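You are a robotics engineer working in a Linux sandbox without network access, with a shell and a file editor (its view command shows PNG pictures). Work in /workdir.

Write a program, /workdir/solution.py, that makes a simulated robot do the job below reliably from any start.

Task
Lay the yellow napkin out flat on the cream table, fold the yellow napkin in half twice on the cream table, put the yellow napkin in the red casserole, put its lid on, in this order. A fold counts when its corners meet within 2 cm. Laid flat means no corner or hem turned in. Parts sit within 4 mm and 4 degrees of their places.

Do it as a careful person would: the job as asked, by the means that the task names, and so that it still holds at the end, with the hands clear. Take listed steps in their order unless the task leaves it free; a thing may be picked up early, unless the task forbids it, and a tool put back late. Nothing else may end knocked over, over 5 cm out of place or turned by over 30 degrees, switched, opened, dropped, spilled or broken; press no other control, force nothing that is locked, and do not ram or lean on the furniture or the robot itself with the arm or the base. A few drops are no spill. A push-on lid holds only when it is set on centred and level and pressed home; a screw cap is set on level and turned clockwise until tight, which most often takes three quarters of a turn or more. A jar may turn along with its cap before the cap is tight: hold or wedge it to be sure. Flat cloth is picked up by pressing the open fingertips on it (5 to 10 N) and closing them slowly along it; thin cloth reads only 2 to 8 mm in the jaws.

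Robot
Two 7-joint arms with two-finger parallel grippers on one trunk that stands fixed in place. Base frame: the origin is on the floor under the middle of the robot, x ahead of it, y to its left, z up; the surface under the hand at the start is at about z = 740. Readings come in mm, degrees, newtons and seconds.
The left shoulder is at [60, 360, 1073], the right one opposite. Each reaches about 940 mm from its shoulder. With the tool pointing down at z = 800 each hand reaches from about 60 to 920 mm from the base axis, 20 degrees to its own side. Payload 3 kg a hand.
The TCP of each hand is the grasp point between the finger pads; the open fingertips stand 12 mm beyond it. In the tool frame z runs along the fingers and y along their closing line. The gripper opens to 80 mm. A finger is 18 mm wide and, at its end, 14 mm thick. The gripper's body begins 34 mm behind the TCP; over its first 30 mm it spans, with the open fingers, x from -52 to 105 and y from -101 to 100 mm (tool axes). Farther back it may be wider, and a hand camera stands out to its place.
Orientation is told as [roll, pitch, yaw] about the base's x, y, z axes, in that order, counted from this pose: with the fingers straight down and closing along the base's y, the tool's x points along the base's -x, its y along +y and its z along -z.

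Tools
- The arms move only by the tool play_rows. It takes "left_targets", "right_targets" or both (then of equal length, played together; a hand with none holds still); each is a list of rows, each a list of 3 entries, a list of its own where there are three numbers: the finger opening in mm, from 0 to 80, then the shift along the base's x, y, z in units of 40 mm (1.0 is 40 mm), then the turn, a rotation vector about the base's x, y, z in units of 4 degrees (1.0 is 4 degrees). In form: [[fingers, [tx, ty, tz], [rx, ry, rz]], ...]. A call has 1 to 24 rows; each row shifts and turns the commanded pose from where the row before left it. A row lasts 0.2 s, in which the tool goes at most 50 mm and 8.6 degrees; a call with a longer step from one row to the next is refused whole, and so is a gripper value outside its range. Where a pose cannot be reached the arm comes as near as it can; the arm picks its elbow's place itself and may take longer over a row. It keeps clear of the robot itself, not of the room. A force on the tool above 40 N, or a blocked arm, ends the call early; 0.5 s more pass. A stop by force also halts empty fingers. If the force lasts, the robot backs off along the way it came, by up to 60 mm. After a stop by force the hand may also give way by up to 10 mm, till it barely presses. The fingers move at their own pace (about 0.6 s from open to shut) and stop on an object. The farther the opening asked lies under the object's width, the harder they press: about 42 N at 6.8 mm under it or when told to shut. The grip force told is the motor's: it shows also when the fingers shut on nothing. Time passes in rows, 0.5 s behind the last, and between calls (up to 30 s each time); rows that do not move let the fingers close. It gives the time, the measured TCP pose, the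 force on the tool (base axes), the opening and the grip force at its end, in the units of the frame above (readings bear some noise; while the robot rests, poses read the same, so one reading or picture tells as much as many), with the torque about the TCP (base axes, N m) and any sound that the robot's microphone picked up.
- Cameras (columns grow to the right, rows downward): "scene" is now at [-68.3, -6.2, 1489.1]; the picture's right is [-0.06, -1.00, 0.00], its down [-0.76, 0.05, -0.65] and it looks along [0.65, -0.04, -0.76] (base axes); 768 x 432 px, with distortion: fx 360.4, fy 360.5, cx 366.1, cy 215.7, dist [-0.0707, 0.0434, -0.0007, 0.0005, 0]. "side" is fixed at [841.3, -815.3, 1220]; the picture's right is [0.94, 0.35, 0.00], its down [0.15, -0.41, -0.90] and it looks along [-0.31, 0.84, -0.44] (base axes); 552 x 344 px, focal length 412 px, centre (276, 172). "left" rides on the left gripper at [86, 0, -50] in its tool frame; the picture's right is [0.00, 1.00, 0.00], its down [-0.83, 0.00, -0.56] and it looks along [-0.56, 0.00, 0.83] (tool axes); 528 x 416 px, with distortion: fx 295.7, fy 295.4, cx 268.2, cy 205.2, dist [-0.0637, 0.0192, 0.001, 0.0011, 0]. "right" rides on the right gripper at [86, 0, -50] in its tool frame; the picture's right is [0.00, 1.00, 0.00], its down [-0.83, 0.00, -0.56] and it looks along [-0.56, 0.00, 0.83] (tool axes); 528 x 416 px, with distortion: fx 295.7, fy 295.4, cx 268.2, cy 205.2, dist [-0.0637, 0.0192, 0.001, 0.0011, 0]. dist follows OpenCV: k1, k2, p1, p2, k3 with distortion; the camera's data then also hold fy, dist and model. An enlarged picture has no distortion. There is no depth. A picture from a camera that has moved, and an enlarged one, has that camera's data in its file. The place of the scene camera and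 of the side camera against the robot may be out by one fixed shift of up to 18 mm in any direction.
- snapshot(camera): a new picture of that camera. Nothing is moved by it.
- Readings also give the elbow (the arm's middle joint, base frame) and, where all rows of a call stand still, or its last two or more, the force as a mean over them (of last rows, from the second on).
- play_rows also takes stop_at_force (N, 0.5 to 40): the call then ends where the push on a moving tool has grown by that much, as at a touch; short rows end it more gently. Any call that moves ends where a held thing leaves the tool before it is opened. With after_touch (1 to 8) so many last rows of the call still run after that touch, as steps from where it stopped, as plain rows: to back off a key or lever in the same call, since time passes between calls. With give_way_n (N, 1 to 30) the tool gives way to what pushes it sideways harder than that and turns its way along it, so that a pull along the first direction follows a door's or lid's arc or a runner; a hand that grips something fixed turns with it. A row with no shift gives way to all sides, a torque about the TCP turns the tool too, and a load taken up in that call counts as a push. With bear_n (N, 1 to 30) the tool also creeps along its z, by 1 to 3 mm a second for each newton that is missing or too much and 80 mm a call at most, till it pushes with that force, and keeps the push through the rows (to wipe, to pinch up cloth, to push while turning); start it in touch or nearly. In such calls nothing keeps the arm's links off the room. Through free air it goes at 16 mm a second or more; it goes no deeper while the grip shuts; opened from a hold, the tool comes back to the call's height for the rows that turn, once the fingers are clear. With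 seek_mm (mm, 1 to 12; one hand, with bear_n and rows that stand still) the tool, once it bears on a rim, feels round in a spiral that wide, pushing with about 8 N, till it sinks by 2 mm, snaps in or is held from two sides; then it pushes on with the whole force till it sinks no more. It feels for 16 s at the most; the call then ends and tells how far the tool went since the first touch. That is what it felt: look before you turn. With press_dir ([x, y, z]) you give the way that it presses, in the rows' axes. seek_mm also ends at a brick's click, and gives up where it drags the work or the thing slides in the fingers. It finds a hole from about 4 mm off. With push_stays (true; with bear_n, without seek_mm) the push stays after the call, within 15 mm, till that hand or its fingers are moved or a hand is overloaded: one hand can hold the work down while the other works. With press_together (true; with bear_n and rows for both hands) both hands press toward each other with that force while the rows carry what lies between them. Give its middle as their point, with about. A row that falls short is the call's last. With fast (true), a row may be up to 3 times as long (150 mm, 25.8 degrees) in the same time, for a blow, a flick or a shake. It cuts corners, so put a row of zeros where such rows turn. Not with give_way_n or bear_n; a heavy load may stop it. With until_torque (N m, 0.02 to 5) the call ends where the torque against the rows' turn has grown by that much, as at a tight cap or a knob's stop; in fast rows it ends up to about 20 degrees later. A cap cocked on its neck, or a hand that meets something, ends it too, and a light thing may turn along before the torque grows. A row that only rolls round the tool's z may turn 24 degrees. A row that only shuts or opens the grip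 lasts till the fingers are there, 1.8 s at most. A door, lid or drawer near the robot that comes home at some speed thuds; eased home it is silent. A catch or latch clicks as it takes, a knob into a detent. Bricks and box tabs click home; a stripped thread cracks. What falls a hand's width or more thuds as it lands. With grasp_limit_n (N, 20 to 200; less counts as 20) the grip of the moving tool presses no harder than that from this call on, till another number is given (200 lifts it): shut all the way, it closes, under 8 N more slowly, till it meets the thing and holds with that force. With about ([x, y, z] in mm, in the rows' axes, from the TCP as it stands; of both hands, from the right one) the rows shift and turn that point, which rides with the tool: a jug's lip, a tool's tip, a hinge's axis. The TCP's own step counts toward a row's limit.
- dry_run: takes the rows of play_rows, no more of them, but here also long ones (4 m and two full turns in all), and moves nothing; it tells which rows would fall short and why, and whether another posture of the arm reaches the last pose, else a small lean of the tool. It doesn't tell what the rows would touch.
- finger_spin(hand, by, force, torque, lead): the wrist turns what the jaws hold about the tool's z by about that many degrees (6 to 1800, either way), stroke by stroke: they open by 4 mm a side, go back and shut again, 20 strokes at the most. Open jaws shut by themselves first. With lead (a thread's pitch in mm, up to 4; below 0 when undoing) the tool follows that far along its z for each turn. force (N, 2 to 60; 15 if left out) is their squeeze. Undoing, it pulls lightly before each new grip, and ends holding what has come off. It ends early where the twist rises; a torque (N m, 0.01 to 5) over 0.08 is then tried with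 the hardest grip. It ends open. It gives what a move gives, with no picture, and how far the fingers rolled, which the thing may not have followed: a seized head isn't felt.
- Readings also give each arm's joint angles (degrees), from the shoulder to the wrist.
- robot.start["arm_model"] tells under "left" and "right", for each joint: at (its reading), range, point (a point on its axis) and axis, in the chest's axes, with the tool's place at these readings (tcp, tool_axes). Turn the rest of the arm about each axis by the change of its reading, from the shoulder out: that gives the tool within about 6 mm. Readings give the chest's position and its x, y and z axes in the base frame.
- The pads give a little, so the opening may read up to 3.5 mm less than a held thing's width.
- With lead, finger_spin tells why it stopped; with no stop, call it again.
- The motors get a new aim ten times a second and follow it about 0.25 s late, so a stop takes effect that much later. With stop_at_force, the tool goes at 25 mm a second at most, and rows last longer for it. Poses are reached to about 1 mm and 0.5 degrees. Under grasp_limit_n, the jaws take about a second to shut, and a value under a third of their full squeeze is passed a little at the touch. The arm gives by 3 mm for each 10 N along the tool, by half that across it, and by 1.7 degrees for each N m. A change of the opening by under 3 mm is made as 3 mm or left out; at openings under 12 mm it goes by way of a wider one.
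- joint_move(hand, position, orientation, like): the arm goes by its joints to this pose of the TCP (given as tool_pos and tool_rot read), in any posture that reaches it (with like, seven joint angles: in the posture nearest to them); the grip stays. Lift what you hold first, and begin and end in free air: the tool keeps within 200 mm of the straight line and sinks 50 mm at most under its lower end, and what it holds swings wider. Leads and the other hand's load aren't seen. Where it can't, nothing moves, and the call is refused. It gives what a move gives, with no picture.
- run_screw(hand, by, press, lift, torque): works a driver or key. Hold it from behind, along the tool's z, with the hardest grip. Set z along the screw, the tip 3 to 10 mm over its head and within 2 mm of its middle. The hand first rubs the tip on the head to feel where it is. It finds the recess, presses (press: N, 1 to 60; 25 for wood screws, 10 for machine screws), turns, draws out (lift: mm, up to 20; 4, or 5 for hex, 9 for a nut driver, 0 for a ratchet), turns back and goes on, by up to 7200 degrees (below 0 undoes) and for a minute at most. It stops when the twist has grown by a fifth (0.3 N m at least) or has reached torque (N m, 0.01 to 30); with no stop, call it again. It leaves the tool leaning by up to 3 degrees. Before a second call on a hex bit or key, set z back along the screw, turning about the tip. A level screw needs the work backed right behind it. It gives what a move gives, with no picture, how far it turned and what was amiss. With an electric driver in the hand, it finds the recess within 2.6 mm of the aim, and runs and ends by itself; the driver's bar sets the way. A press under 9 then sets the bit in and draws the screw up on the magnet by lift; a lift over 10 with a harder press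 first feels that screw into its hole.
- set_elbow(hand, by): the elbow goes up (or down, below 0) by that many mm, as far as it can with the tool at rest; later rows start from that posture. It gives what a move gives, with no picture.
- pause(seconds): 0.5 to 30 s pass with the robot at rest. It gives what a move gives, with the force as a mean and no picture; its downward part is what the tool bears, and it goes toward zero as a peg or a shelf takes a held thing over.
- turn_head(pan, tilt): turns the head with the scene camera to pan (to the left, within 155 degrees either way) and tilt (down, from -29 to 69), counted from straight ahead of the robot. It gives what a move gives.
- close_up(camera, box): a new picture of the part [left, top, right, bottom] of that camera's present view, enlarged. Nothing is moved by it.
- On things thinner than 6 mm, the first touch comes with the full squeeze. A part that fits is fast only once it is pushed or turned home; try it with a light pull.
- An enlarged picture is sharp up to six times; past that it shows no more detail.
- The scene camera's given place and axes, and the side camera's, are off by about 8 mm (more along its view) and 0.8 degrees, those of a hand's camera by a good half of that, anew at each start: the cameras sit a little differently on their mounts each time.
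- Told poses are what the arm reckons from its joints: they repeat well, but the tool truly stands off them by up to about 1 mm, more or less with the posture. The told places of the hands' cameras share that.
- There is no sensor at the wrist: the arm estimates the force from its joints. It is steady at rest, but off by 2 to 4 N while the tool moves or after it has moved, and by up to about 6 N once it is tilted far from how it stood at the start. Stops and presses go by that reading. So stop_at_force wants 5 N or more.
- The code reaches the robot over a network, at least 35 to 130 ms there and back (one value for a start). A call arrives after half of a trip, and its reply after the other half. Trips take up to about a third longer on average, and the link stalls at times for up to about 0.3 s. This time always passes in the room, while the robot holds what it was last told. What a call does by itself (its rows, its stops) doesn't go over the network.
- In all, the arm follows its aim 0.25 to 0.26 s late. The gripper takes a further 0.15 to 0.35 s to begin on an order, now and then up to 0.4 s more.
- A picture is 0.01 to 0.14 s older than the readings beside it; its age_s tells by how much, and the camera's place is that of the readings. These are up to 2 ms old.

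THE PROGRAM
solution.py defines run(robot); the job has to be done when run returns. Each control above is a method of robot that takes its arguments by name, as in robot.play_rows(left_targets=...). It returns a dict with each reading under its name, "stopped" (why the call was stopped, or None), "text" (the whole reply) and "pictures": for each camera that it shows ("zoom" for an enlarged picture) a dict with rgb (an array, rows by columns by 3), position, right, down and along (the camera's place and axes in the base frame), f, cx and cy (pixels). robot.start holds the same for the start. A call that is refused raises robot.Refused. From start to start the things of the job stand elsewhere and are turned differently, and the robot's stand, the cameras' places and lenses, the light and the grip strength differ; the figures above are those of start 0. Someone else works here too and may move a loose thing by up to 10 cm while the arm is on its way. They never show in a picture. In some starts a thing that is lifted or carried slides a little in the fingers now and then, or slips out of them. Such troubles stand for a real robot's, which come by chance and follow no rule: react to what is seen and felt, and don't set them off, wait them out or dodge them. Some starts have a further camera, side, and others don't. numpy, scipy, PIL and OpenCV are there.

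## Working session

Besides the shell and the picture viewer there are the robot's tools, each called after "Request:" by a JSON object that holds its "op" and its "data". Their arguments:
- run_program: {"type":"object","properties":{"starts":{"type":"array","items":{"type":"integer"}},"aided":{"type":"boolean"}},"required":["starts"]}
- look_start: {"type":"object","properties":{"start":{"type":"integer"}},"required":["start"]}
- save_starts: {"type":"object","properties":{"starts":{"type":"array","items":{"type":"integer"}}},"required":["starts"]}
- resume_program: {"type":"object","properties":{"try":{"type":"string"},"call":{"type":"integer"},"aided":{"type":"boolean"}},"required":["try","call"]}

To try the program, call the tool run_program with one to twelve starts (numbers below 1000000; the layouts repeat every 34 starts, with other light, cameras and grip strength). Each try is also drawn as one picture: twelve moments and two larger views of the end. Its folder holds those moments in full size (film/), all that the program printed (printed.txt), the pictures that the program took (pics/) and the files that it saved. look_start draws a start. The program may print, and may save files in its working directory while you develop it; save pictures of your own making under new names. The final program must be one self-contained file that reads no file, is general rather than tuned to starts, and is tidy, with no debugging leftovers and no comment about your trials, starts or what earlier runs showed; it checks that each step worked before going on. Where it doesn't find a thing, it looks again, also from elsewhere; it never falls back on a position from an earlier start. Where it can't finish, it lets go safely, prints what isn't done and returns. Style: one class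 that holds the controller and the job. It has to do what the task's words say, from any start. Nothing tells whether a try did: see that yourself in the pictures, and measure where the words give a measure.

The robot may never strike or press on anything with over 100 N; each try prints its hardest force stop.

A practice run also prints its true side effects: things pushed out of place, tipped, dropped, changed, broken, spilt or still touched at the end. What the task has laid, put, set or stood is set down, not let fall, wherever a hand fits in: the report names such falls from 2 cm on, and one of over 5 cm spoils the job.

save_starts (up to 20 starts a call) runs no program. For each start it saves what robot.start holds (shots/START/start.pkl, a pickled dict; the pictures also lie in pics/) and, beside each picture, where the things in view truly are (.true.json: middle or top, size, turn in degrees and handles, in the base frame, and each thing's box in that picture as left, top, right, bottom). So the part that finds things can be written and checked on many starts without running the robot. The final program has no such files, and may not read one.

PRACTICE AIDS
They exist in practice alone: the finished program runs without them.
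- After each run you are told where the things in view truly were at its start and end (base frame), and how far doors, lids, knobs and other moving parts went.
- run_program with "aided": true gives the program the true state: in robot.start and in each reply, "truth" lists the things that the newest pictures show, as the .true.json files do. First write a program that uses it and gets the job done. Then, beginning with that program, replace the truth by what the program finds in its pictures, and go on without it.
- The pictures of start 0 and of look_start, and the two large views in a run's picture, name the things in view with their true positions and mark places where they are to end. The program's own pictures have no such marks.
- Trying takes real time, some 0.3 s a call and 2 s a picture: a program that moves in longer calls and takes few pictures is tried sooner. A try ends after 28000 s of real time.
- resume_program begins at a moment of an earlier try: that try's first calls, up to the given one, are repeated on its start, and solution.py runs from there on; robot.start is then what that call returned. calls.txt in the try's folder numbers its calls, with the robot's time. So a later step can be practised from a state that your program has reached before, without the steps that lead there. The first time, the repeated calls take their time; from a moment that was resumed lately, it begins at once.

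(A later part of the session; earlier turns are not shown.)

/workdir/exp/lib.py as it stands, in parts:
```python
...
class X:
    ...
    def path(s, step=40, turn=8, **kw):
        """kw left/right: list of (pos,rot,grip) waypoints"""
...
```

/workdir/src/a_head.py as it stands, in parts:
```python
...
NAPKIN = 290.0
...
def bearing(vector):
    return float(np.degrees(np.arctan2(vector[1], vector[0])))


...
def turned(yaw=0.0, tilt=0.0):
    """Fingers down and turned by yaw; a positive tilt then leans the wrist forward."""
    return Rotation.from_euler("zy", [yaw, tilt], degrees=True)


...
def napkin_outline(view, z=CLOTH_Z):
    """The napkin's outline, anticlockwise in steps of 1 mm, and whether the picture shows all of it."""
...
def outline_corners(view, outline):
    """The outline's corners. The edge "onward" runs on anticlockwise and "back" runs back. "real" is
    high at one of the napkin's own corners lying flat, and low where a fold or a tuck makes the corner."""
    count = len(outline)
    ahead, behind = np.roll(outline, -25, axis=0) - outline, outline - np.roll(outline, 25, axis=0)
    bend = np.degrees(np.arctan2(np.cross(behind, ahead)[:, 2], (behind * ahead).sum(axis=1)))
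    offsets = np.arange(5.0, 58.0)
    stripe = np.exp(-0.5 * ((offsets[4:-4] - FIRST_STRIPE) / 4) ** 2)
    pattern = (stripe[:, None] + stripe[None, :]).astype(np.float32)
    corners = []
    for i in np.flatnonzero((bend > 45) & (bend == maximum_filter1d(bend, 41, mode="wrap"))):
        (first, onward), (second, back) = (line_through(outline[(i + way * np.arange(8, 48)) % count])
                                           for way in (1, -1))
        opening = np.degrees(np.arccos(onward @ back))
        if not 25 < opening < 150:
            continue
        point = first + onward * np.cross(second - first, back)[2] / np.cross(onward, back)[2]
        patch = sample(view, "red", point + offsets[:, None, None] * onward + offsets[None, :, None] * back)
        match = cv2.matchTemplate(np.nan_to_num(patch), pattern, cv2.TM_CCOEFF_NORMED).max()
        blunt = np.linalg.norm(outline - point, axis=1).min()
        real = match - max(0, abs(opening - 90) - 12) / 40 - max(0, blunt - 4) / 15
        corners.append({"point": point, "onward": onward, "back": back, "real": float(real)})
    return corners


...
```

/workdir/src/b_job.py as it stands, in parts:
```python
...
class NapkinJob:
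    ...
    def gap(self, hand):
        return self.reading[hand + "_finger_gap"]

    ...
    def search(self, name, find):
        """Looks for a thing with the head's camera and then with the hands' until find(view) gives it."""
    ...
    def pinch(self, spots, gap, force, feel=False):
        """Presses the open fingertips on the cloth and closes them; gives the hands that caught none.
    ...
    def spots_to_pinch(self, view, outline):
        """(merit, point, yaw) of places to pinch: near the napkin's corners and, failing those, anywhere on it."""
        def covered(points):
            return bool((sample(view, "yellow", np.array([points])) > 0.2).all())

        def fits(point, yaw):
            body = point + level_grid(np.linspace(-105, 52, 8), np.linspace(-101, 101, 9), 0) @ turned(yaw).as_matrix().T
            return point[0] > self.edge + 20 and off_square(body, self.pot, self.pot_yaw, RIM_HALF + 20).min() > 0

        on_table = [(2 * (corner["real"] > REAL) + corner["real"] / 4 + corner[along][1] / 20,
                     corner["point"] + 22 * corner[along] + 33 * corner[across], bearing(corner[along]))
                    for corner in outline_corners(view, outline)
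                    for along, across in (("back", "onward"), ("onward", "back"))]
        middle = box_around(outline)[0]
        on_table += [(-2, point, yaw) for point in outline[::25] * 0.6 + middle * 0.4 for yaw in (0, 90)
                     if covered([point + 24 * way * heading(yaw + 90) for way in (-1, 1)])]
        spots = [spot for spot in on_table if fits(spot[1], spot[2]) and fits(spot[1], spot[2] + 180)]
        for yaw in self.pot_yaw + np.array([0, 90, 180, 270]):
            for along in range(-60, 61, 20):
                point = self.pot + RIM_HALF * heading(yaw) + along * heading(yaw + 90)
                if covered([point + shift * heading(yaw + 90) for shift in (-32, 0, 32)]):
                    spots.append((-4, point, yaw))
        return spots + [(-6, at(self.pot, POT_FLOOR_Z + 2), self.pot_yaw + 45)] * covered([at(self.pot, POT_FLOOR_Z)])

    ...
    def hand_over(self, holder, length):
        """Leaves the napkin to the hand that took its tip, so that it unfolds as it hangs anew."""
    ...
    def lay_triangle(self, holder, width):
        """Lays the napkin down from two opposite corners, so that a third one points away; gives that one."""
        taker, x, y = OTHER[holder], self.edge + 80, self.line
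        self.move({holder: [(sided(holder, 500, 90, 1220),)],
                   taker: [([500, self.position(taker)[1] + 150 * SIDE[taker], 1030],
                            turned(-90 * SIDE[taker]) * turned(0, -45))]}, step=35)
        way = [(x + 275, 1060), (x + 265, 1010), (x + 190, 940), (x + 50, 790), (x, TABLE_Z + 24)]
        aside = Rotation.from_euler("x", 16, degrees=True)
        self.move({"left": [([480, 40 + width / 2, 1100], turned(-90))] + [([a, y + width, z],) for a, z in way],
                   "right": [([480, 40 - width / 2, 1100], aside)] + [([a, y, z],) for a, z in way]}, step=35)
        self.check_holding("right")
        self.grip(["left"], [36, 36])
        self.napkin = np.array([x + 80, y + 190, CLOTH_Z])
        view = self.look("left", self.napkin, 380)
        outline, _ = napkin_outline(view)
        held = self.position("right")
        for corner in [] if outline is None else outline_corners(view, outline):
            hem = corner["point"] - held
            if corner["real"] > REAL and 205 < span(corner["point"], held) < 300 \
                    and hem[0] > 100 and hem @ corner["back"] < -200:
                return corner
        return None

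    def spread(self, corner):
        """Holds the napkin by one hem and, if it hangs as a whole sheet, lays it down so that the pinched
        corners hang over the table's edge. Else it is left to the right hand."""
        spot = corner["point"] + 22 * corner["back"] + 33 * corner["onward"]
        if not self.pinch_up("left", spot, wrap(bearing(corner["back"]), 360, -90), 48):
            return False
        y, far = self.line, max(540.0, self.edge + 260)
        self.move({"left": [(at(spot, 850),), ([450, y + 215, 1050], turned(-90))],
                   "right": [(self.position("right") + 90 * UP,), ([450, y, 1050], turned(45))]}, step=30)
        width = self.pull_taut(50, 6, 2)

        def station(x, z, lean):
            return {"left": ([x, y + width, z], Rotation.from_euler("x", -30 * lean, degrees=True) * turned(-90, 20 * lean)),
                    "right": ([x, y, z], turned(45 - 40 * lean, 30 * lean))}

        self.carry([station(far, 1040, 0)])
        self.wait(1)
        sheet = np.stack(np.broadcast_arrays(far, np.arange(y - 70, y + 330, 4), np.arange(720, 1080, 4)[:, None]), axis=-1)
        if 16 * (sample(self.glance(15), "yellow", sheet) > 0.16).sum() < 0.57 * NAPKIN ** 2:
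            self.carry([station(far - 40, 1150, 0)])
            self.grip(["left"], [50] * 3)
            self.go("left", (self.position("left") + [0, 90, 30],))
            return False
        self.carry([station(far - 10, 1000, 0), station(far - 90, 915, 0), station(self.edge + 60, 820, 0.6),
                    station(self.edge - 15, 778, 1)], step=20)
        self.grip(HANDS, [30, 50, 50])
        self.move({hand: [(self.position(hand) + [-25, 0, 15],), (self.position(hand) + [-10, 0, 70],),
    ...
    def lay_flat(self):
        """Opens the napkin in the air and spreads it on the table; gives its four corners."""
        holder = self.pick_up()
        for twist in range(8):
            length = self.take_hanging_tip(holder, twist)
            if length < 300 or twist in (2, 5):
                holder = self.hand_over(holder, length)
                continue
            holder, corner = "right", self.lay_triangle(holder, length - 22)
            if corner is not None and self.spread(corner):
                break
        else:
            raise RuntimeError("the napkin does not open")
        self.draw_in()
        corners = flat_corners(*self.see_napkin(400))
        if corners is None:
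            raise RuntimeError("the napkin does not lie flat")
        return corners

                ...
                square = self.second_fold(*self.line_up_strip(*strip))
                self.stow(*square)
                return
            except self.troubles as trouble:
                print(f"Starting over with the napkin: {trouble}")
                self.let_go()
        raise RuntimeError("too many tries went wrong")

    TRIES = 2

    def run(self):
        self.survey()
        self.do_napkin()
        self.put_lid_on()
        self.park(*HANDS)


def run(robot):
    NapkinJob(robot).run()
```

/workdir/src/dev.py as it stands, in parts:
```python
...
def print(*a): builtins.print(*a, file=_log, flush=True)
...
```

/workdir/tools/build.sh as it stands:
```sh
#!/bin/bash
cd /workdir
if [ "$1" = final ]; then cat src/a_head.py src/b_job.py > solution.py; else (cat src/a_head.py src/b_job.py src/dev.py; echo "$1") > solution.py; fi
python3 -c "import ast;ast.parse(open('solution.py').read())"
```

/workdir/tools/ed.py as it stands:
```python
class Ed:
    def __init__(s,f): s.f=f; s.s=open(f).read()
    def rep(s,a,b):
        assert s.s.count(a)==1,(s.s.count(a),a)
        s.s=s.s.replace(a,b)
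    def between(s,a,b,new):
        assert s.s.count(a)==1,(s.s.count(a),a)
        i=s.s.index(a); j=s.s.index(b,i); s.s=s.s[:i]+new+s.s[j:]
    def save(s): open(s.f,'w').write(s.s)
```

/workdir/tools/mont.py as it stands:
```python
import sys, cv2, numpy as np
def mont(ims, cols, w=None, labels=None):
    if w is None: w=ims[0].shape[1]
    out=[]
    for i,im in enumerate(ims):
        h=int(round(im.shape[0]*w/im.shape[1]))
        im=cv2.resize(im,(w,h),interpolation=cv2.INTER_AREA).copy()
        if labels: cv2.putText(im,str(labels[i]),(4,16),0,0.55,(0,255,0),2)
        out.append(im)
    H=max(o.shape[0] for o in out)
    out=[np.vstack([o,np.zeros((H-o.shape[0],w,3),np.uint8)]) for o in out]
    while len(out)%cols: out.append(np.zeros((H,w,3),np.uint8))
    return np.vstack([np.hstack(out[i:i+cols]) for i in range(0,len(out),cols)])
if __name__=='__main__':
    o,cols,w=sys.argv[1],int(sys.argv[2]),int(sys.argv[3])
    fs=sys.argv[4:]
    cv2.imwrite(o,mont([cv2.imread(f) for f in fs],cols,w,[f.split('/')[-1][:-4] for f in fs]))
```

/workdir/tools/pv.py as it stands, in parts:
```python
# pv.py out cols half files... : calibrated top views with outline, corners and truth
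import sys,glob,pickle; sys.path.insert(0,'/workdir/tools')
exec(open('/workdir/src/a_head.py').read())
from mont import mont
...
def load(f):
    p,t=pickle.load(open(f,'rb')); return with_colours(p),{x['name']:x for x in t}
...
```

View /workdir/view/m0.png

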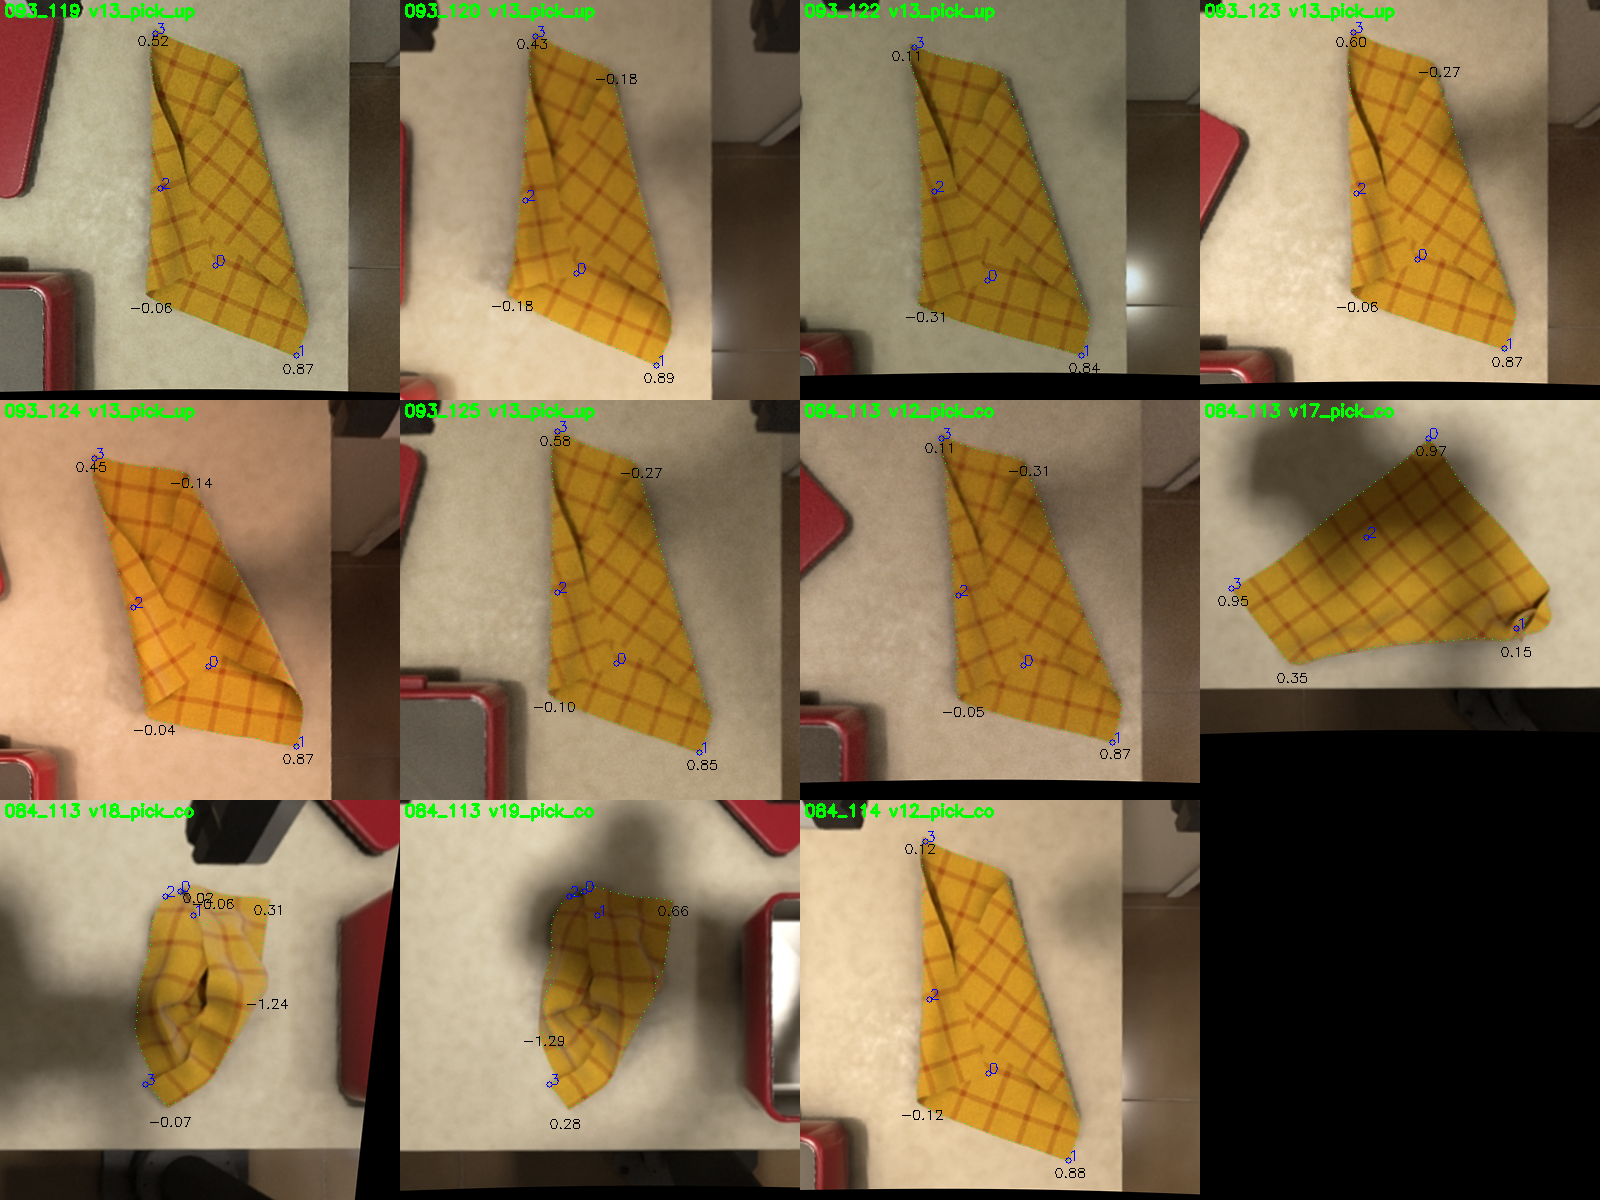

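```bash
cd /workdir; cp src/b_job.py exp/b_job_093.py; cp src/a_head.py exp/a_head_093.py; cat > /tmp/e.py <<'E'
import sys; sys.path.insert(0,'/workdir/tools')
from ed import Ed
e=Ed('/workdir/src/a_head.py')
e.rep('''        corners.append({"point": point, "onward": onward, "back": back, "real": float(real)})
''','''        straight = {name: np.argmax(np.abs(np.cross(outline[(i + way * np.arange(8, count)) % count] - point, hem)[:, 2]) > 6)
                    for name, way, hem in (("onward", 1, onward), ("back", -1, back))}
        corners.append({"point": point, "onward": onward, "back": back, "real": float(real), "straight": straight})
''')
e.save()
e=Ed('/workdir/src/b_job.py')
e.rep('corner["real"] / 4 + corner[along][1] / 20,','corner["real"] / 4 + min(corner["straight"][across], 100) / 400,')
e.rep('''        aside = Rotation.from_euler("x", 16, degrees=True)
''','''        aside = Rotation.from_euler("x", 16, degrees=True) * turned(self.TY)
''')
e.rep('([450, y, 1050], turned(45))]}','([450, y, 1050], turned(self.SY))]}')
e.rep('turned(45 - 40 * lean, 30 * lean))}','turned(self.SY + (self.RY - self.SY) * lean, 30 * lean))}')
e.rep('< 0.57 * NAPKIN ** 2','< 0.64 * NAPKIN ** 2')
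e.rep('if length < 300 or twist in (2, 5):','if length < 300 or self.gap(holder) > 5 or twist in self.HO:')
e.rep('    TRIES = 2\n','    TRIES = 2\n    TY, SY, RY, HO = 0, 45, 5, (2, 5)\n')
e.save()
e=Ed('/workdir/src/dev.py')
e.rep('def run(robot):','''def start_no():
    import os
    m = re.search(r'start(\\d+)', os.getcwd()); print('cwd', os.getcwd())
    return int(m[1]) if m else int(np.random.default_rng().integers(1000))
def run(robot):''')
e.save()
E
python3 /tmp/e.py; cat > /tmp/t.py <<'E'
import sys; sys.path.insert(0,'/workdir/tools')
exec(open('/workdir/tools/pv.py').read().split("if __name__")[0])
for f in sys.argv[1:]:
    v,t=load(f); o,w=napkin_outline(v)
    print([(c['point'][:2].round(),round(c['real'],2),c['straight'],round(bearing(c['onward']))) for c in outline_corners(v,o) if c['real']>0.5])
E
python3 /tmp/t.py runs/093*/v13_pick_up*.pkl
tools/build.sh 'def DEV(job):
    job.TY, job.SY, job.RY, job.HO = v = [(45, 90, 90, (2, 5)), (0, 45, 5, (2, 5)), (90, 90, 90, (2, 5)), (90, 90, 90, (0, 3))][start_no() % 4]
    print("VARIANT", v)
    job.survey(); job.find_napkin(); job.lay_flat()'
```

```text
[(array([ 426., -381.]), 0.87, {'onward': np.int64(46), 'back': np.int64(183)}, -17), (array([ 803., -214.]), 0.52, {'onward': np.int64(305), 'back': np.int64(108)}, 179)]
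[(array([ 532., -381.]), 0.89, {'onward': np.int64(50), 'back': np.int64(182)}, -20)]
[(array([ 494., -391.]), 0.84, {'onward': np.int64(47), 'back': np.int64(186)}, -9)]
[(array([ 521., -342.]), 0.87, {'onward': np.int64(47), 'back': np.int64(174)}, -14), (array([ 889., -162.]), 0.6, {'onward': np.int64(119), 'back': np.int64(75)}, 177)]
[(array([ 574., -352.]), 0.87, {'onward': np.int64(52), 'back': np.int64(173)}, -7)]
[(array([ 439., -399.]), 0.85, {'onward': np.int64(46), 'back': np.int64(178)}, -14), (array([ 812., -228.]), 0.58, {'onward': np.int64(116), 'back': np.int64(106)}, 176)]
```

Request:
{"op": "run_program", "data": {"starts": [101,102,103,104,105,106,107,108,109,110,111,112], "aided": true}}

```text
start 101: the program ran to its end; ended at 164 s after 85 calls; force stops 0; side effects: none; picture: runs/094_start101/film.png
truly, at the start (base frame, mm): yellow napkin middle [668.0, -290.0, 746.0], its own corners [[597.0, -300.0, 741.0], [506.0, -407.0, 742.0], [671.0, -223.0, 749.0], [853.0, -204.0, 746.0]], 53% lying open; cream table top [647.0, 345.0, 740.0], turned -90.0 degrees; hot box top [415.0, -20.0, 748.0], turned -90.0 degrees; red casserole lid middle [738.0, 7.0, 763.0], turned -97.0 degrees; red casserole middle [415.0, -20.0, 775.0], turned -90.0 degrees
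truly, at the end (base frame, mm): yellow napkin middle [437.0, 374.0, 740.0], its own corners [[589.0, 228.0, 741.0], [293.0, 222.0, 741.0], [294.0, 519.0, 745.0], [592.0, 515.0, 741.0]], 100% lying open; cream table top [647.0, 345.0, 740.0], turned -90.0 degrees; hot box top [415.0, -20.0, 748.0], turned -90.0 degrees; red casserole lid middle [738.0, 7.0, 763.0], turned -97.0 degrees

start 102: the program ran to its end; ended at 169 s after 85 calls; force stops 0; side effects: none; picture: runs/094_start102/film.png
truly, at the start (base frame, mm): yellow napkin middle [601.0, -295.0, 746.0], its own corners [[530.0, -298.0, 741.0], [427.0, -397.0, 742.0], [607.0, -229.0, 748.0], [794.0, -228.0, 749.0]], 53% lying open; cream table top [647.0, 345.0, 740.0], turned -90.0 degrees; hot box top [415.0, -20.0, 748.0], turned -90.0 degrees; red casserole lid middle [736.0, 67.0, 763.0], turned 24.0 degrees; red casserole middle [415.0, -20.0, 775.0], turned -90.0 degrees
truly, at the end (base frame, mm): yellow napkin middle [438.0, 405.0, 740.0], its own corners [[593.0, 259.0, 741.0], [293.0, 251.0, 741.0], [294.0, 547.0, 743.0], [591.0, 547.0, 741.0]], 100% lying open; cream table top [647.0, 345.0, 740.0], turned -90.0 degrees; hot box top [415.0, -20.0, 748.0], turned -90.0 degrees; red casserole lid middle [736.0, 67.0, 763.0], turned 24.0 degrees

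start 103: the program ran to its end; ended at 203 s after 102 calls; force stops 0; side effects: none; picture: runs/094_start103/film.png
truly, at the start (base frame, mm): yellow napkin middle [671.0, -247.0, 746.0], its own corners [[598.0, -236.0, 741.0], [480.0, -309.0, 743.0], [695.0, -187.0, 748.0], [873.0, -221.0, 750.0]], 53% lying open; cream table top [697.0, 395.0, 740.0], turned -90.0 degrees; hot box top [465.0, 30.0, 748.0], turned -90.0 degrees; red casserole lid middle [775.0, 61.0, 763.0], turned 111.0 degrees; red casserole middle [465.0, 30.0, 775.0], turned -90.0 degrees
truly, at the end (base frame, mm): yellow napkin middle [470.0, 377.0, 741.0], its own corners [[320.0, 523.0, 745.0], [318.0, 231.0, 742.0], [616.0, 235.0, 741.0], [617.0, 526.0, 741.0]], 100% lying open; cream table top [697.0, 395.0, 740.0], turned -90.0 degrees; hot box top [465.0, 30.0, 748.0], turned -90.0 degrees; red casserole lid middle [775.0, 61.0, 763.0], turned 111.0 degrees

start 104: the program ran to its end; ended at 171 s after 85 calls; force stops 0; side effects: none; picture: runs/094_start104/film.png
truly, at the start (base frame, mm): yellow napkin middle [682.0, -289.0, 746.0], its own corners [[609.0, -296.0, 741.0], [518.0, -405.0, 743.0], [688.0, -223.0, 748.0], [869.0, -205.0, 749.0]], 54% lying open; cream table top [647.0, 345.0, 740.0], turned -90.0 degrees; hot box top [415.0, -20.0, 748.0], turned -90.0 degrees; red casserole lid middle [730.0, 27.0, 763.0], turned 17.0 degrees; red casserole middle [415.0, -20.0, 775.0], turned -90.0 degrees
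truly, at the end (base frame, mm): yellow napkin middle [440.0, 396.0, 740.0], its own corners [[593.0, 253.0, 741.0], [297.0, 244.0, 741.0], [295.0, 539.0, 746.0], [592.0, 540.0, 741.0]], 100% lying open; cream table top [647.0, 345.0, 740.0], turned -90.0 degrees; hot box top [415.0, -20.0, 748.0], turned -90.0 degrees; red casserole lid middle [730.0, 27.0, 763.0], turned 17.0 degrees

start 105: the program ran to its end; ended at 171 s after 85 calls; force stops 0; side effects: none; picture: runs/094_start105/film.png
truly, at the start (base frame, mm): yellow napkin middle [592.0, -320.0, 746.0], its own corners [[512.0, -321.0, 741.0], [416.0, -415.0, 743.0], [607.0, -257.0, 753.0], [785.0, -259.0, 754.0]], 53% lying open; cream table top [647.0, 295.0, 740.0], turned -90.0 degrees; hot box top [415.0, -70.0, 748.0], turned -90.0 degrees; red casserole lid middle [771.0, -48.0, 763.0], turned 113.0 degrees; red casserole middle [415.0, -70.0, 775.0], turned -90.0 degrees
truly, at the end (base frame, mm): yellow napkin middle [437.0, 382.0, 740.0], its own corners [[591.0, 237.0, 741.0], [295.0, 229.0, 741.0], [294.0, 525.0, 746.0], [590.0, 525.0, 741.0]], 100% lying open; cream table top [647.0, 295.0, 740.0], turned -90.0 degrees; hot box top [415.0, -70.0, 748.0], turned -90.0 degrees; red casserole lid middle [771.0, -48.0, 763.0], turned 113.0 degrees

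start 106: the program ran to its end; ended at 174 s after 85 calls; force stops 0; side effects: none; picture: runs/094_start106/film.png
truly, at the start (base frame, mm): yellow napkin middle [685.0, -290.0, 745.0], its own corners [[603.0, -281.0, 741.0], [506.0, -381.0, 743.0], [699.0, -228.0, 743.0], [880.0, -236.0, 755.0]], 53% lying open; cream table top [647.0, 345.0, 740.0], turned -90.0 degrees; hot box top [415.0, -20.0, 748.0], turned -90.0 degrees; red casserole lid middle [742.0, 46.0, 763.0], turned -30.0 degrees; red casserole middle [415.0, -20.0, 775.0], turned -90.0 degrees
truly, at the end (base frame, mm): yellow napkin middle [439.0, 403.0, 740.0], its own corners [[592.0, 261.0, 741.0], [296.0, 249.0, 741.0], [290.0, 546.0, 741.0], [590.0, 548.0, 741.0]], 100% lying open; cream table top [647.0, 345.0, 740.0], turned -90.0 degrees; hot box top [415.0, -20.0, 748.0], turned -90.0 degrees; red casserole lid middle [742.0, 46.0, 763.0], turned -30.0 degrees

start 107: the program ran to its end; ended at 220 s after 136 calls; force stops 0; side effects: chapati cloth is still touched; picture: runs/094_start107/film.png
truly, at the start (base frame, mm): yellow napkin middle [658.0, -383.0, 745.0], its own corners [[579.0, -384.0, 741.0], [490.0, -491.0, 742.0], [665.0, -319.0, 743.0], [848.0, -306.0, 751.0]], 54% lying open; cream table top [647.0, 245.0, 740.0], turned -90.0 degrees; hot box top [415.0, -120.0, 748.0], turned -90.0 degrees; red casserole lid middle [789.0, -56.0, 763.0], turned 97.0 degrees; red casserole middle [415.0, -120.0, 775.0], turned -90.0 degrees
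truly, at the end (base frame, mm): yellow napkin middle [526.0, -87.0, 1108.0], its own corners [[493.0, -83.0, 1009.0], [534.0, -57.0, 1275.0], [538.0, -16.0, 1075.0], [537.0, -133.0, 920.0]], 18% lying open; cream table top [647.0, 245.0, 740.0], turned -90.0 degrees; hot box top [415.0, -120.0, 748.0], turned -90.0 degrees; red casserole lid middle [789.0, -56.0, 763.0], turned 97.0 degrees; red casserole middle [415.0, -120.0, 775.0], turned -90.0 degrees

start 108: the program ran to its end; ended at 174 s after 85 calls; force stops 0; side effects: none; picture: runs/094_start108/film.png
truly, at the start (base frame, mm): yellow napkin middle [674.0, -275.0, 746.0], its own corners [[599.0, -276.0, 741.0], [495.0, -367.0, 745.0], [691.0, -210.0, 753.0], [870.0, -220.0, 750.0]], 51% lying open; cream table top [647.0, 345.0, 740.0], turned -90.0 degrees; hot box top [415.0, -20.0, 748.0], turned -90.0 degrees; red casserole lid middle [753.0, 4.0, 763.0], turned -112.0 degrees; red casserole middle [415.0, -20.0, 775.0], turned -90.0 degrees
truly, at the end (base frame, mm): yellow napkin middle [439.0, 401.0, 740.0], its own corners [[595.0, 262.0, 741.0], [298.0, 242.0, 741.0], [291.0, 537.0, 744.0], [588.0, 550.0, 741.0]], 100% lying open; cream table top [647.0, 345.0, 740.0], turned -90.0 degrees; hot box top [415.0, -20.0, 748.0], turned -90.0 degrees; red casserole lid middle [753.0, 4.0, 763.0], turned -112.0 degrees

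start 109: the program ran to its end; ended at 154 s after 85 calls; force stops 0; side effects: none; picture: runs/094_start109/film.png
truly, at the start (base frame, mm): yellow napkin middle [650.0, -396.0, 746.0], its own corners [[585.0, -403.0, 741.0], [476.0, -499.0, 741.0], [655.0, -334.0, 742.0], [842.0, -322.0, 748.0]], 56% lying open; cream table top [647.0, 245.0, 740.0], turned -90.0 degrees; hot box top [415.0, -120.0, 748.0], turned -90.0 degrees; red casserole lid middle [786.0, -94.0, 763.0], turned 161.0 degrees; red casserole middle [415.0, -120.0, 775.0], turned -90.0 degrees
truly, at the end (base frame, mm): yellow napkin middle [438.0, 380.0, 741.0], its own corners [[588.0, 234.0, 741.0], [296.0, 233.0, 741.0], [297.0, 525.0, 745.0], [592.0, 519.0, 741.0]], 100% lying open; cream table top [647.0, 245.0, 740.0], turned -90.0 degrees; hot box top [415.0, -120.0, 748.0], turned -90.0 degrees; red casserole lid middle [786.0, -94.0, 763.0], turned 161.0 degrees

start 110: the program ran to its end; ended at 169 s after 85 calls; force stops 0; side effects: none; picture: runs/094_start110/film.png
truly, at the start (base frame, mm): yellow napkin middle [687.0, -239.0, 746.0], its own corners [[611.0, -233.0, 741.0], [502.0, -316.0, 742.0], [705.0, -179.0, 743.0], [886.0, -194.0, 750.0]], 54% lying open; cream table top [647.0, 395.0, 740.0], turned -90.0 degrees; hot box top [415.0, 30.0, 748.0], turned -90.0 degrees; red casserole lid middle [722.0, 110.0, 763.0], turned -121.0 degrees; red casserole middle [415.0, 30.0, 775.0], turned -90.0 degrees
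truly, at the end (base frame, mm): yellow napkin middle [438.0, 404.0, 740.0], its own corners [[591.0, 260.0, 741.0], [295.0, 249.0, 741.0], [290.0, 547.0, 741.0], [590.0, 549.0, 742.0]], 100% lying open; cream table top [647.0, 395.0, 740.0], turned -90.0 degrees; hot box top [415.0, 30.0, 748.0], turned -90.0 degrees; red casserole lid middle [722.0, 110.0, 763.0], turned -121.0 degrees

start 111: the program ran to its end; ended at 329 s after 174 calls; force stops 0; side effects: none; picture: runs/094_start111/film.png
truly, at the start (base frame, mm): yellow napkin middle [649.0, -285.0, 746.0], its own corners [[574.0, -272.0, 741.0], [458.0, -346.0, 743.0], [669.0, -223.0, 750.0], [851.0, -260.0, 750.0]], 53% lying open; cream table top [647.0, 345.0, 740.0], turned -90.0 degrees; hot box top [415.0, -20.0, 748.0], turned -90.0 degrees; red casserole lid middle [769.0, 88.0, 763.0], turned 63.0 degrees; red casserole middle [415.0, -20.0, 775.0], turned -90.0 degrees
truly, at the end (base frame, mm): yellow napkin middle [438.0, 399.0, 741.0], its own corners [[590.0, 243.0, 741.0], [292.0, 249.0, 741.0], [296.0, 543.0, 744.0], [591.0, 540.0, 741.0]], 100% lying open; cream table top [647.0, 345.0, 740.0], turned -90.0 degrees; hot box top [415.0, -20.0, 748.0], turned -90.0 degrees; red casserole lid middle [769.0, 88.0, 763.0], turned 63.0 degrees

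start 112: the program ran to its end; ended at 161 s after 87 calls; force stops 0; side effects: none; picture: runs/094_start112/film.png
truly, at the start (base frame, mm): yellow napkin middle [690.0, -265.0, 746.0], its own corners [[619.0, -248.0, 741.0], [498.0, -324.0, 742.0], [717.0, -207.0, 743.0], [893.0, -240.0, 749.0]], 55% lying open; cream table top [647.0, 345.0, 740.0], turned -90.0 degrees; hot box top [415.0, -20.0, 748.0], turned -90.0 degrees; red casserole lid middle [713.0, 100.0, 763.0], turned 30.0 degrees; red casserole middle [415.0, -20.0, 775.0], turned -90.0 degrees
truly, at the end (base frame, mm): yellow napkin middle [439.0, 401.0, 741.0], its own corners [[590.0, 257.0, 741.0], [295.0, 249.0, 741.0], [295.0, 545.0, 746.0], [592.0, 543.0, 741.0]], 100% lying open; cream table top [647.0, 345.0, 740.0], turned -90.0 degrees; hot box top [415.0, -20.0, 748.0], turned -90.0 degrees; red casserole lid middle [713.0, 100.0, 763.0], turned 30.0 degrees
```

```bash
cd /workdir; cat > tools/fl.sh <<'E'
#!/bin/bash
for d in $(ls -d /workdir/runs/$1_* | sort -V); do echo "$(basename $d | sed s/_start/\ /): $(grep -E '^VARI|pic.*(lay_tri|lay_flat)|^FAIL|^pinch.*\[.(ri|le)|^hand_over|^spread|^take_hanging' $d/log.txt | sed -E 's/ +pic [0-9]+ call [0-9]+ //; s/ top ([0-9]+).*/\/\1/; s/lay_triangle open/T/; s/lay_flat open/FLAT/; s/^pinch.*/miss/; s/^hand_over.*/HO/; s/^take_hanging_tip [0-9]+ [0-9]+ ([0-9]+).*/L\1/; s/^spread [0-9]+ [0-9]+ ([A-Za-z]*).*/S\1/; s/RuntimeError//; s/VARIANT //; s/^FAIL ([a-z_]+) ([0-9]+) [0-9]+/!\1@\2/' | cut -c1-60 | tr '\n' ' ' | cut -c1-400)"; done
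E
chmod +x tools/fl.sh; tools/fl.sh 094; grep cwd runs/094_start101/log.txt; python3 tools/hang.py runs/094*/v*spread_scene.pkl; cp view/m0.png view/m1.png; python3 tools/pv.py 6 230 runs/094*/v*lay_tri*.pkl
```

```text
094 101: (0, 45, 5, (2, 5)) L357 T 0.66/770 STrue FLAT 1.0/745 
094 102: (90, 90, 90, (2, 5)) L359 T 0.57/773 STrue FLAT 1.0/744 
094 103: (90, 90, 90, (0, 3)) L356 HO L353 T 0.49/788 STrue FLAT 1.0/747 
094 104: (45, 90, 90, (2, 5)) L356 T 0.62/775 STrue FLAT 1.0/746 
094 105: (0, 45, 5, (2, 5)) L355 T 0.6/772 STrue FLAT 1.0/746 
094 106: (90, 90, 90, (2, 5)) L356 T 0.54/773 STrue FLAT 1.0/744 
094 107: (90, 90, 90, (0, 3)) L357 HO L358 T 0.47/773 SFalse !take_hanging_tip@136 ("the hanging napkin's tip could not b 
094 108: (45, 90, 90, (2, 5)) L357 T 0.76/770 STrue FLAT 1.0/744 
094 109: (0, 45, 5, (2, 5)) L356 T 0.63/773 STrue FLAT 1.0/745 
094 110: (90, 90, 90, (2, 5)) L359 T 0.55/771 STrue FLAT 1.0/745 
094 111: (90, 90, 90, (0, 3)) L363 HO L364 T 0.42/786 L375 T 0.46/797 L378 HO L359 T 0.48/791 STrue FLAT 1.0/747 
094 112: (45, 90, 90, (2, 5)) L359 T 0.61/776 STrue FLAT 1.0/746 
cwd /workdir/runs/094_start101
094_start101 18 0.77 [248, 250, 246, 250, 258, 258, 256, 252, 254, 258, 270] True  1.0  [254, 32, 29, 254]
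094_start102 18 0.76 [254, 244, 238, 240, 244, 242, 242, 242, 234, 230, 200] True  1.0  [254, 33, 30, 252]
094_start103 21 0.73 [240, 244, 252, 256, 260, 262, 258, 250, 242, 256, 260] True  1.0  [27, 27, 211, 256]
094_start104 18 0.77 [12, 238, 240, 236, 230, 230, 234, 236, 230, 224, 226] True  1.0  [253, 33, 28, 253]
094_start105 18 0.75 [242, 236, 234, 230, 242, 246, 252, 248, 244, 254, 260] True  1.0  [253, 33, 29, 256]
094_start106 18 0.78 [30, 242, 240, 236, 234, 244, 248, 248, 236, 232, 234] True  1.0  [251, 32, 33, 253]
094_start107 21 0.29 [0, 0, 0, 44, 58, 76, 90, 120, 146, 198, 210] False [] [29, 42, 43, 239]
094_start108 18 0.73 [228, 214, 218, 224, 232, 230, 222, 220, 226, 234, 0] True  1.0  [251, 33, 29, 256]
094_start109 18 0.73 [242, 236, 236, 240, 246, 248, 250, 246, 246, 254, 260] True  1.0  [250, 30, 29, 256]
094_start110 18 0.75 [230, 232, 230, 232, 230, 228, 232, 238, 232, 228, 230] True  1.0  [251, 31, 32, 255]
094_start111 35 0.79 [232, 232, 236, 238, 238, 240, 236, 234, 236, 240, 246] True  1.0  [234, 16, 21, 250]
094_start112 19 0.76 [230, 228, 230, 228, 226, 232, 236, 234, 234, 232, 140] True  1.0  [249, 32, 28, 255]
```

View /workdir/view/m0.png

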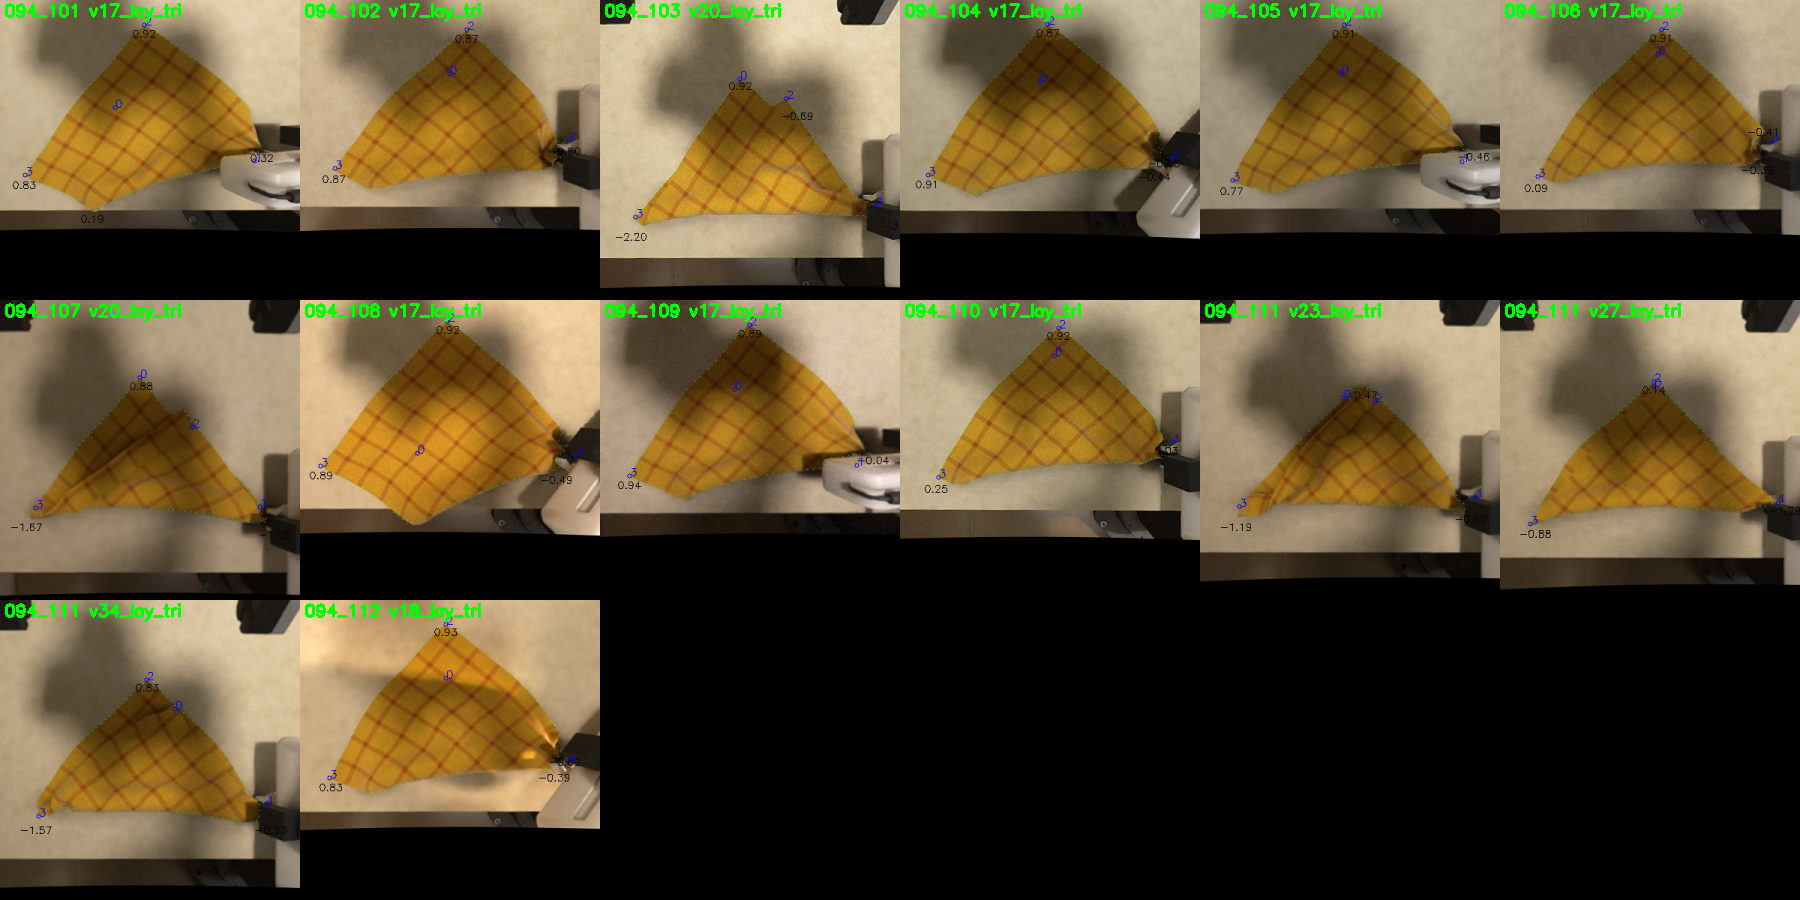

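View /workdir/view/m1.png

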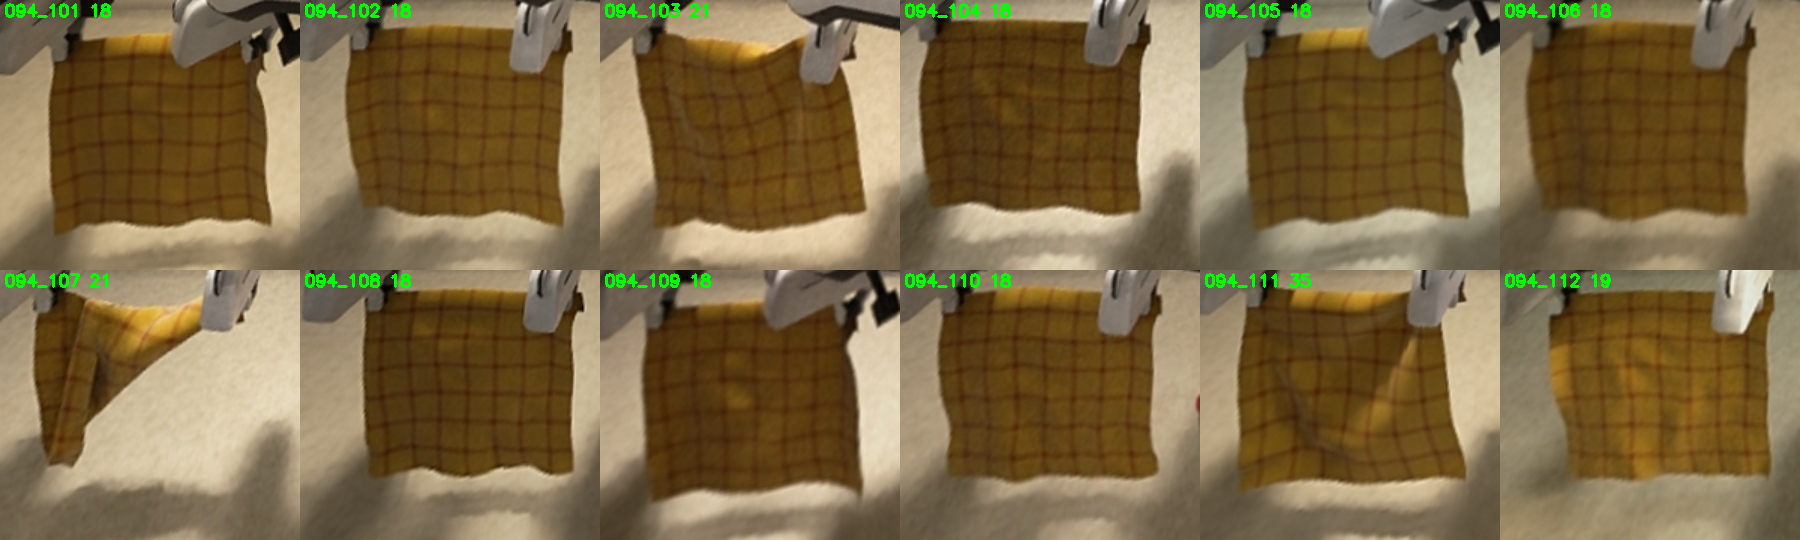

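```bash
cd /workdir; sed -n '/^spread/,$p' runs/094_start107/log.txt | cut -c1-170 | head -8; cat tools/tips.py | head -30; python3 tools/pv.py 6 0 $(ls runs/094_start107/v*take_hang*.pkl | tail -12); sed -n '95,140p' runs/094_start107/calls.txt | cut -c1-110 | grep -v snapshot | tail -32
```

```text
spread 90 155 False  q [-3, -10, -27, 112, -4, 76, -118] [52, 38, 5, 54, -4, 76, -33]
  pic 24 call 103 take_hanging_tip open 0.18 top 1300 pair 202 all 361 oc [[497, -90, 1008], [532, -56, 1273], [533, -16, 1075], [542, -133, 920]]
  pic 27 call 114 take_hanging_tip open 0.17 top 1301 pair 203 all 363 oc [[540, -90, 1009], [519, -47, 1275], [481, -35, 1076], [595, -57, 920]]
  pic 30 call 122 take_hanging_tip open 0.18 top 1300 pair 203 all 362 oc [[519, -98, 1008], [528, -49, 1274], [501, -19, 1075], [582, -102, 920]]
  pic 33 call 133 take_hanging_tip open 0.18 top 1300 pair 204 all 362 oc [[494, -89, 1008], [533, -56, 1274], [530, -16, 1074], [542, -132, 920]]
FAIL take_hanging_tip 136 220 RuntimeError("the hanging napkin's tip could not be taken")
EXC 5, in DEV
    job.survey(); job.find_napkin(); job.lay_flat()
import sys; dirs=sys.argv[1:]; exec(open('/workdir/tools/pv.py').read().split("if __name__")[0])
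hook=np.array([520,-60,1310.]); ims=[]; lab=[]
for d in dirs:
    fs=sorted(glob.glob(d+'/v*take_hanging*.pkl'))
    for i in range(0,len(fs),3):
        L=[load(f) for f in fs[i:i+3]]; tip=hanging_tip([v for v,t in L],hook)
        oc=np.array(L[-1][1]['yellow napkin']['own_corners']); low=oc[oc[:,2].argmin()]
        nxt=i+3<len(fs) and int(fs[i+3].split('/')[-1][1:3])==int(fs[i+2].split('/')[-1][1:3])+1
        err=None if tip is None else tip-low
        if nxt or err is None or np.abs(err).max()>10:
            print(d[-12:],fs[i][-32:-28],'err',err,'retry' if nxt else '',low)
            if len(ims)<18:
              for v,t in L:
                im=np.ascontiguousarray(v['rgb'][...,::-1]); r=lowest_ray(v)
                if r is not None: p=project(v,v['eye']+200*r); cv2.circle(im,(int(p[0]),int(p[1])),7,(0,0,255),2)
                p=project(v,low); cv2.circle(im,(int(p[0]),int(p[1])),4,(255,0,0),2); ims.append(im[20:380,80:450]); lab.append(d[-3:]+fs[i][-32:-28])
if ims: cv2.imwrite('/workdir/view/m0.png',mont(ims,9,200,lab))
95 167.8 s joint_move
96 170.7 s play_rows
97 173.3 s pause
98 174.0 s play_rows
100 175.2 s play_rows
102 176.4 s play_rows
104 179.0 s play_rows
105 180.6 s play_rows
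106 182.7 s play_rows
107 185.7 s play_rows
108 188.2 s pause
109 189.0 s play_rows
111 190.2 s play_rows
113 191.3 s play_rows
115 193.4 s play_rows
116 195.9 s pause
117 196.7 s play_rows
119 197.8 s play_rows
121 199.0 s play_rows
123 201.8 s play_rows
124 203.6 s play_rows
125 206.1 s play_rows
126 207.8 s play_rows
127 210.4 s pause
128 211.1 s play_rows
130 212.3 s play_rows
132 213.5 s play_rows
134 216.1 s play_rows
135 218.0 s play_rows
136 220.2 s play_rows
```

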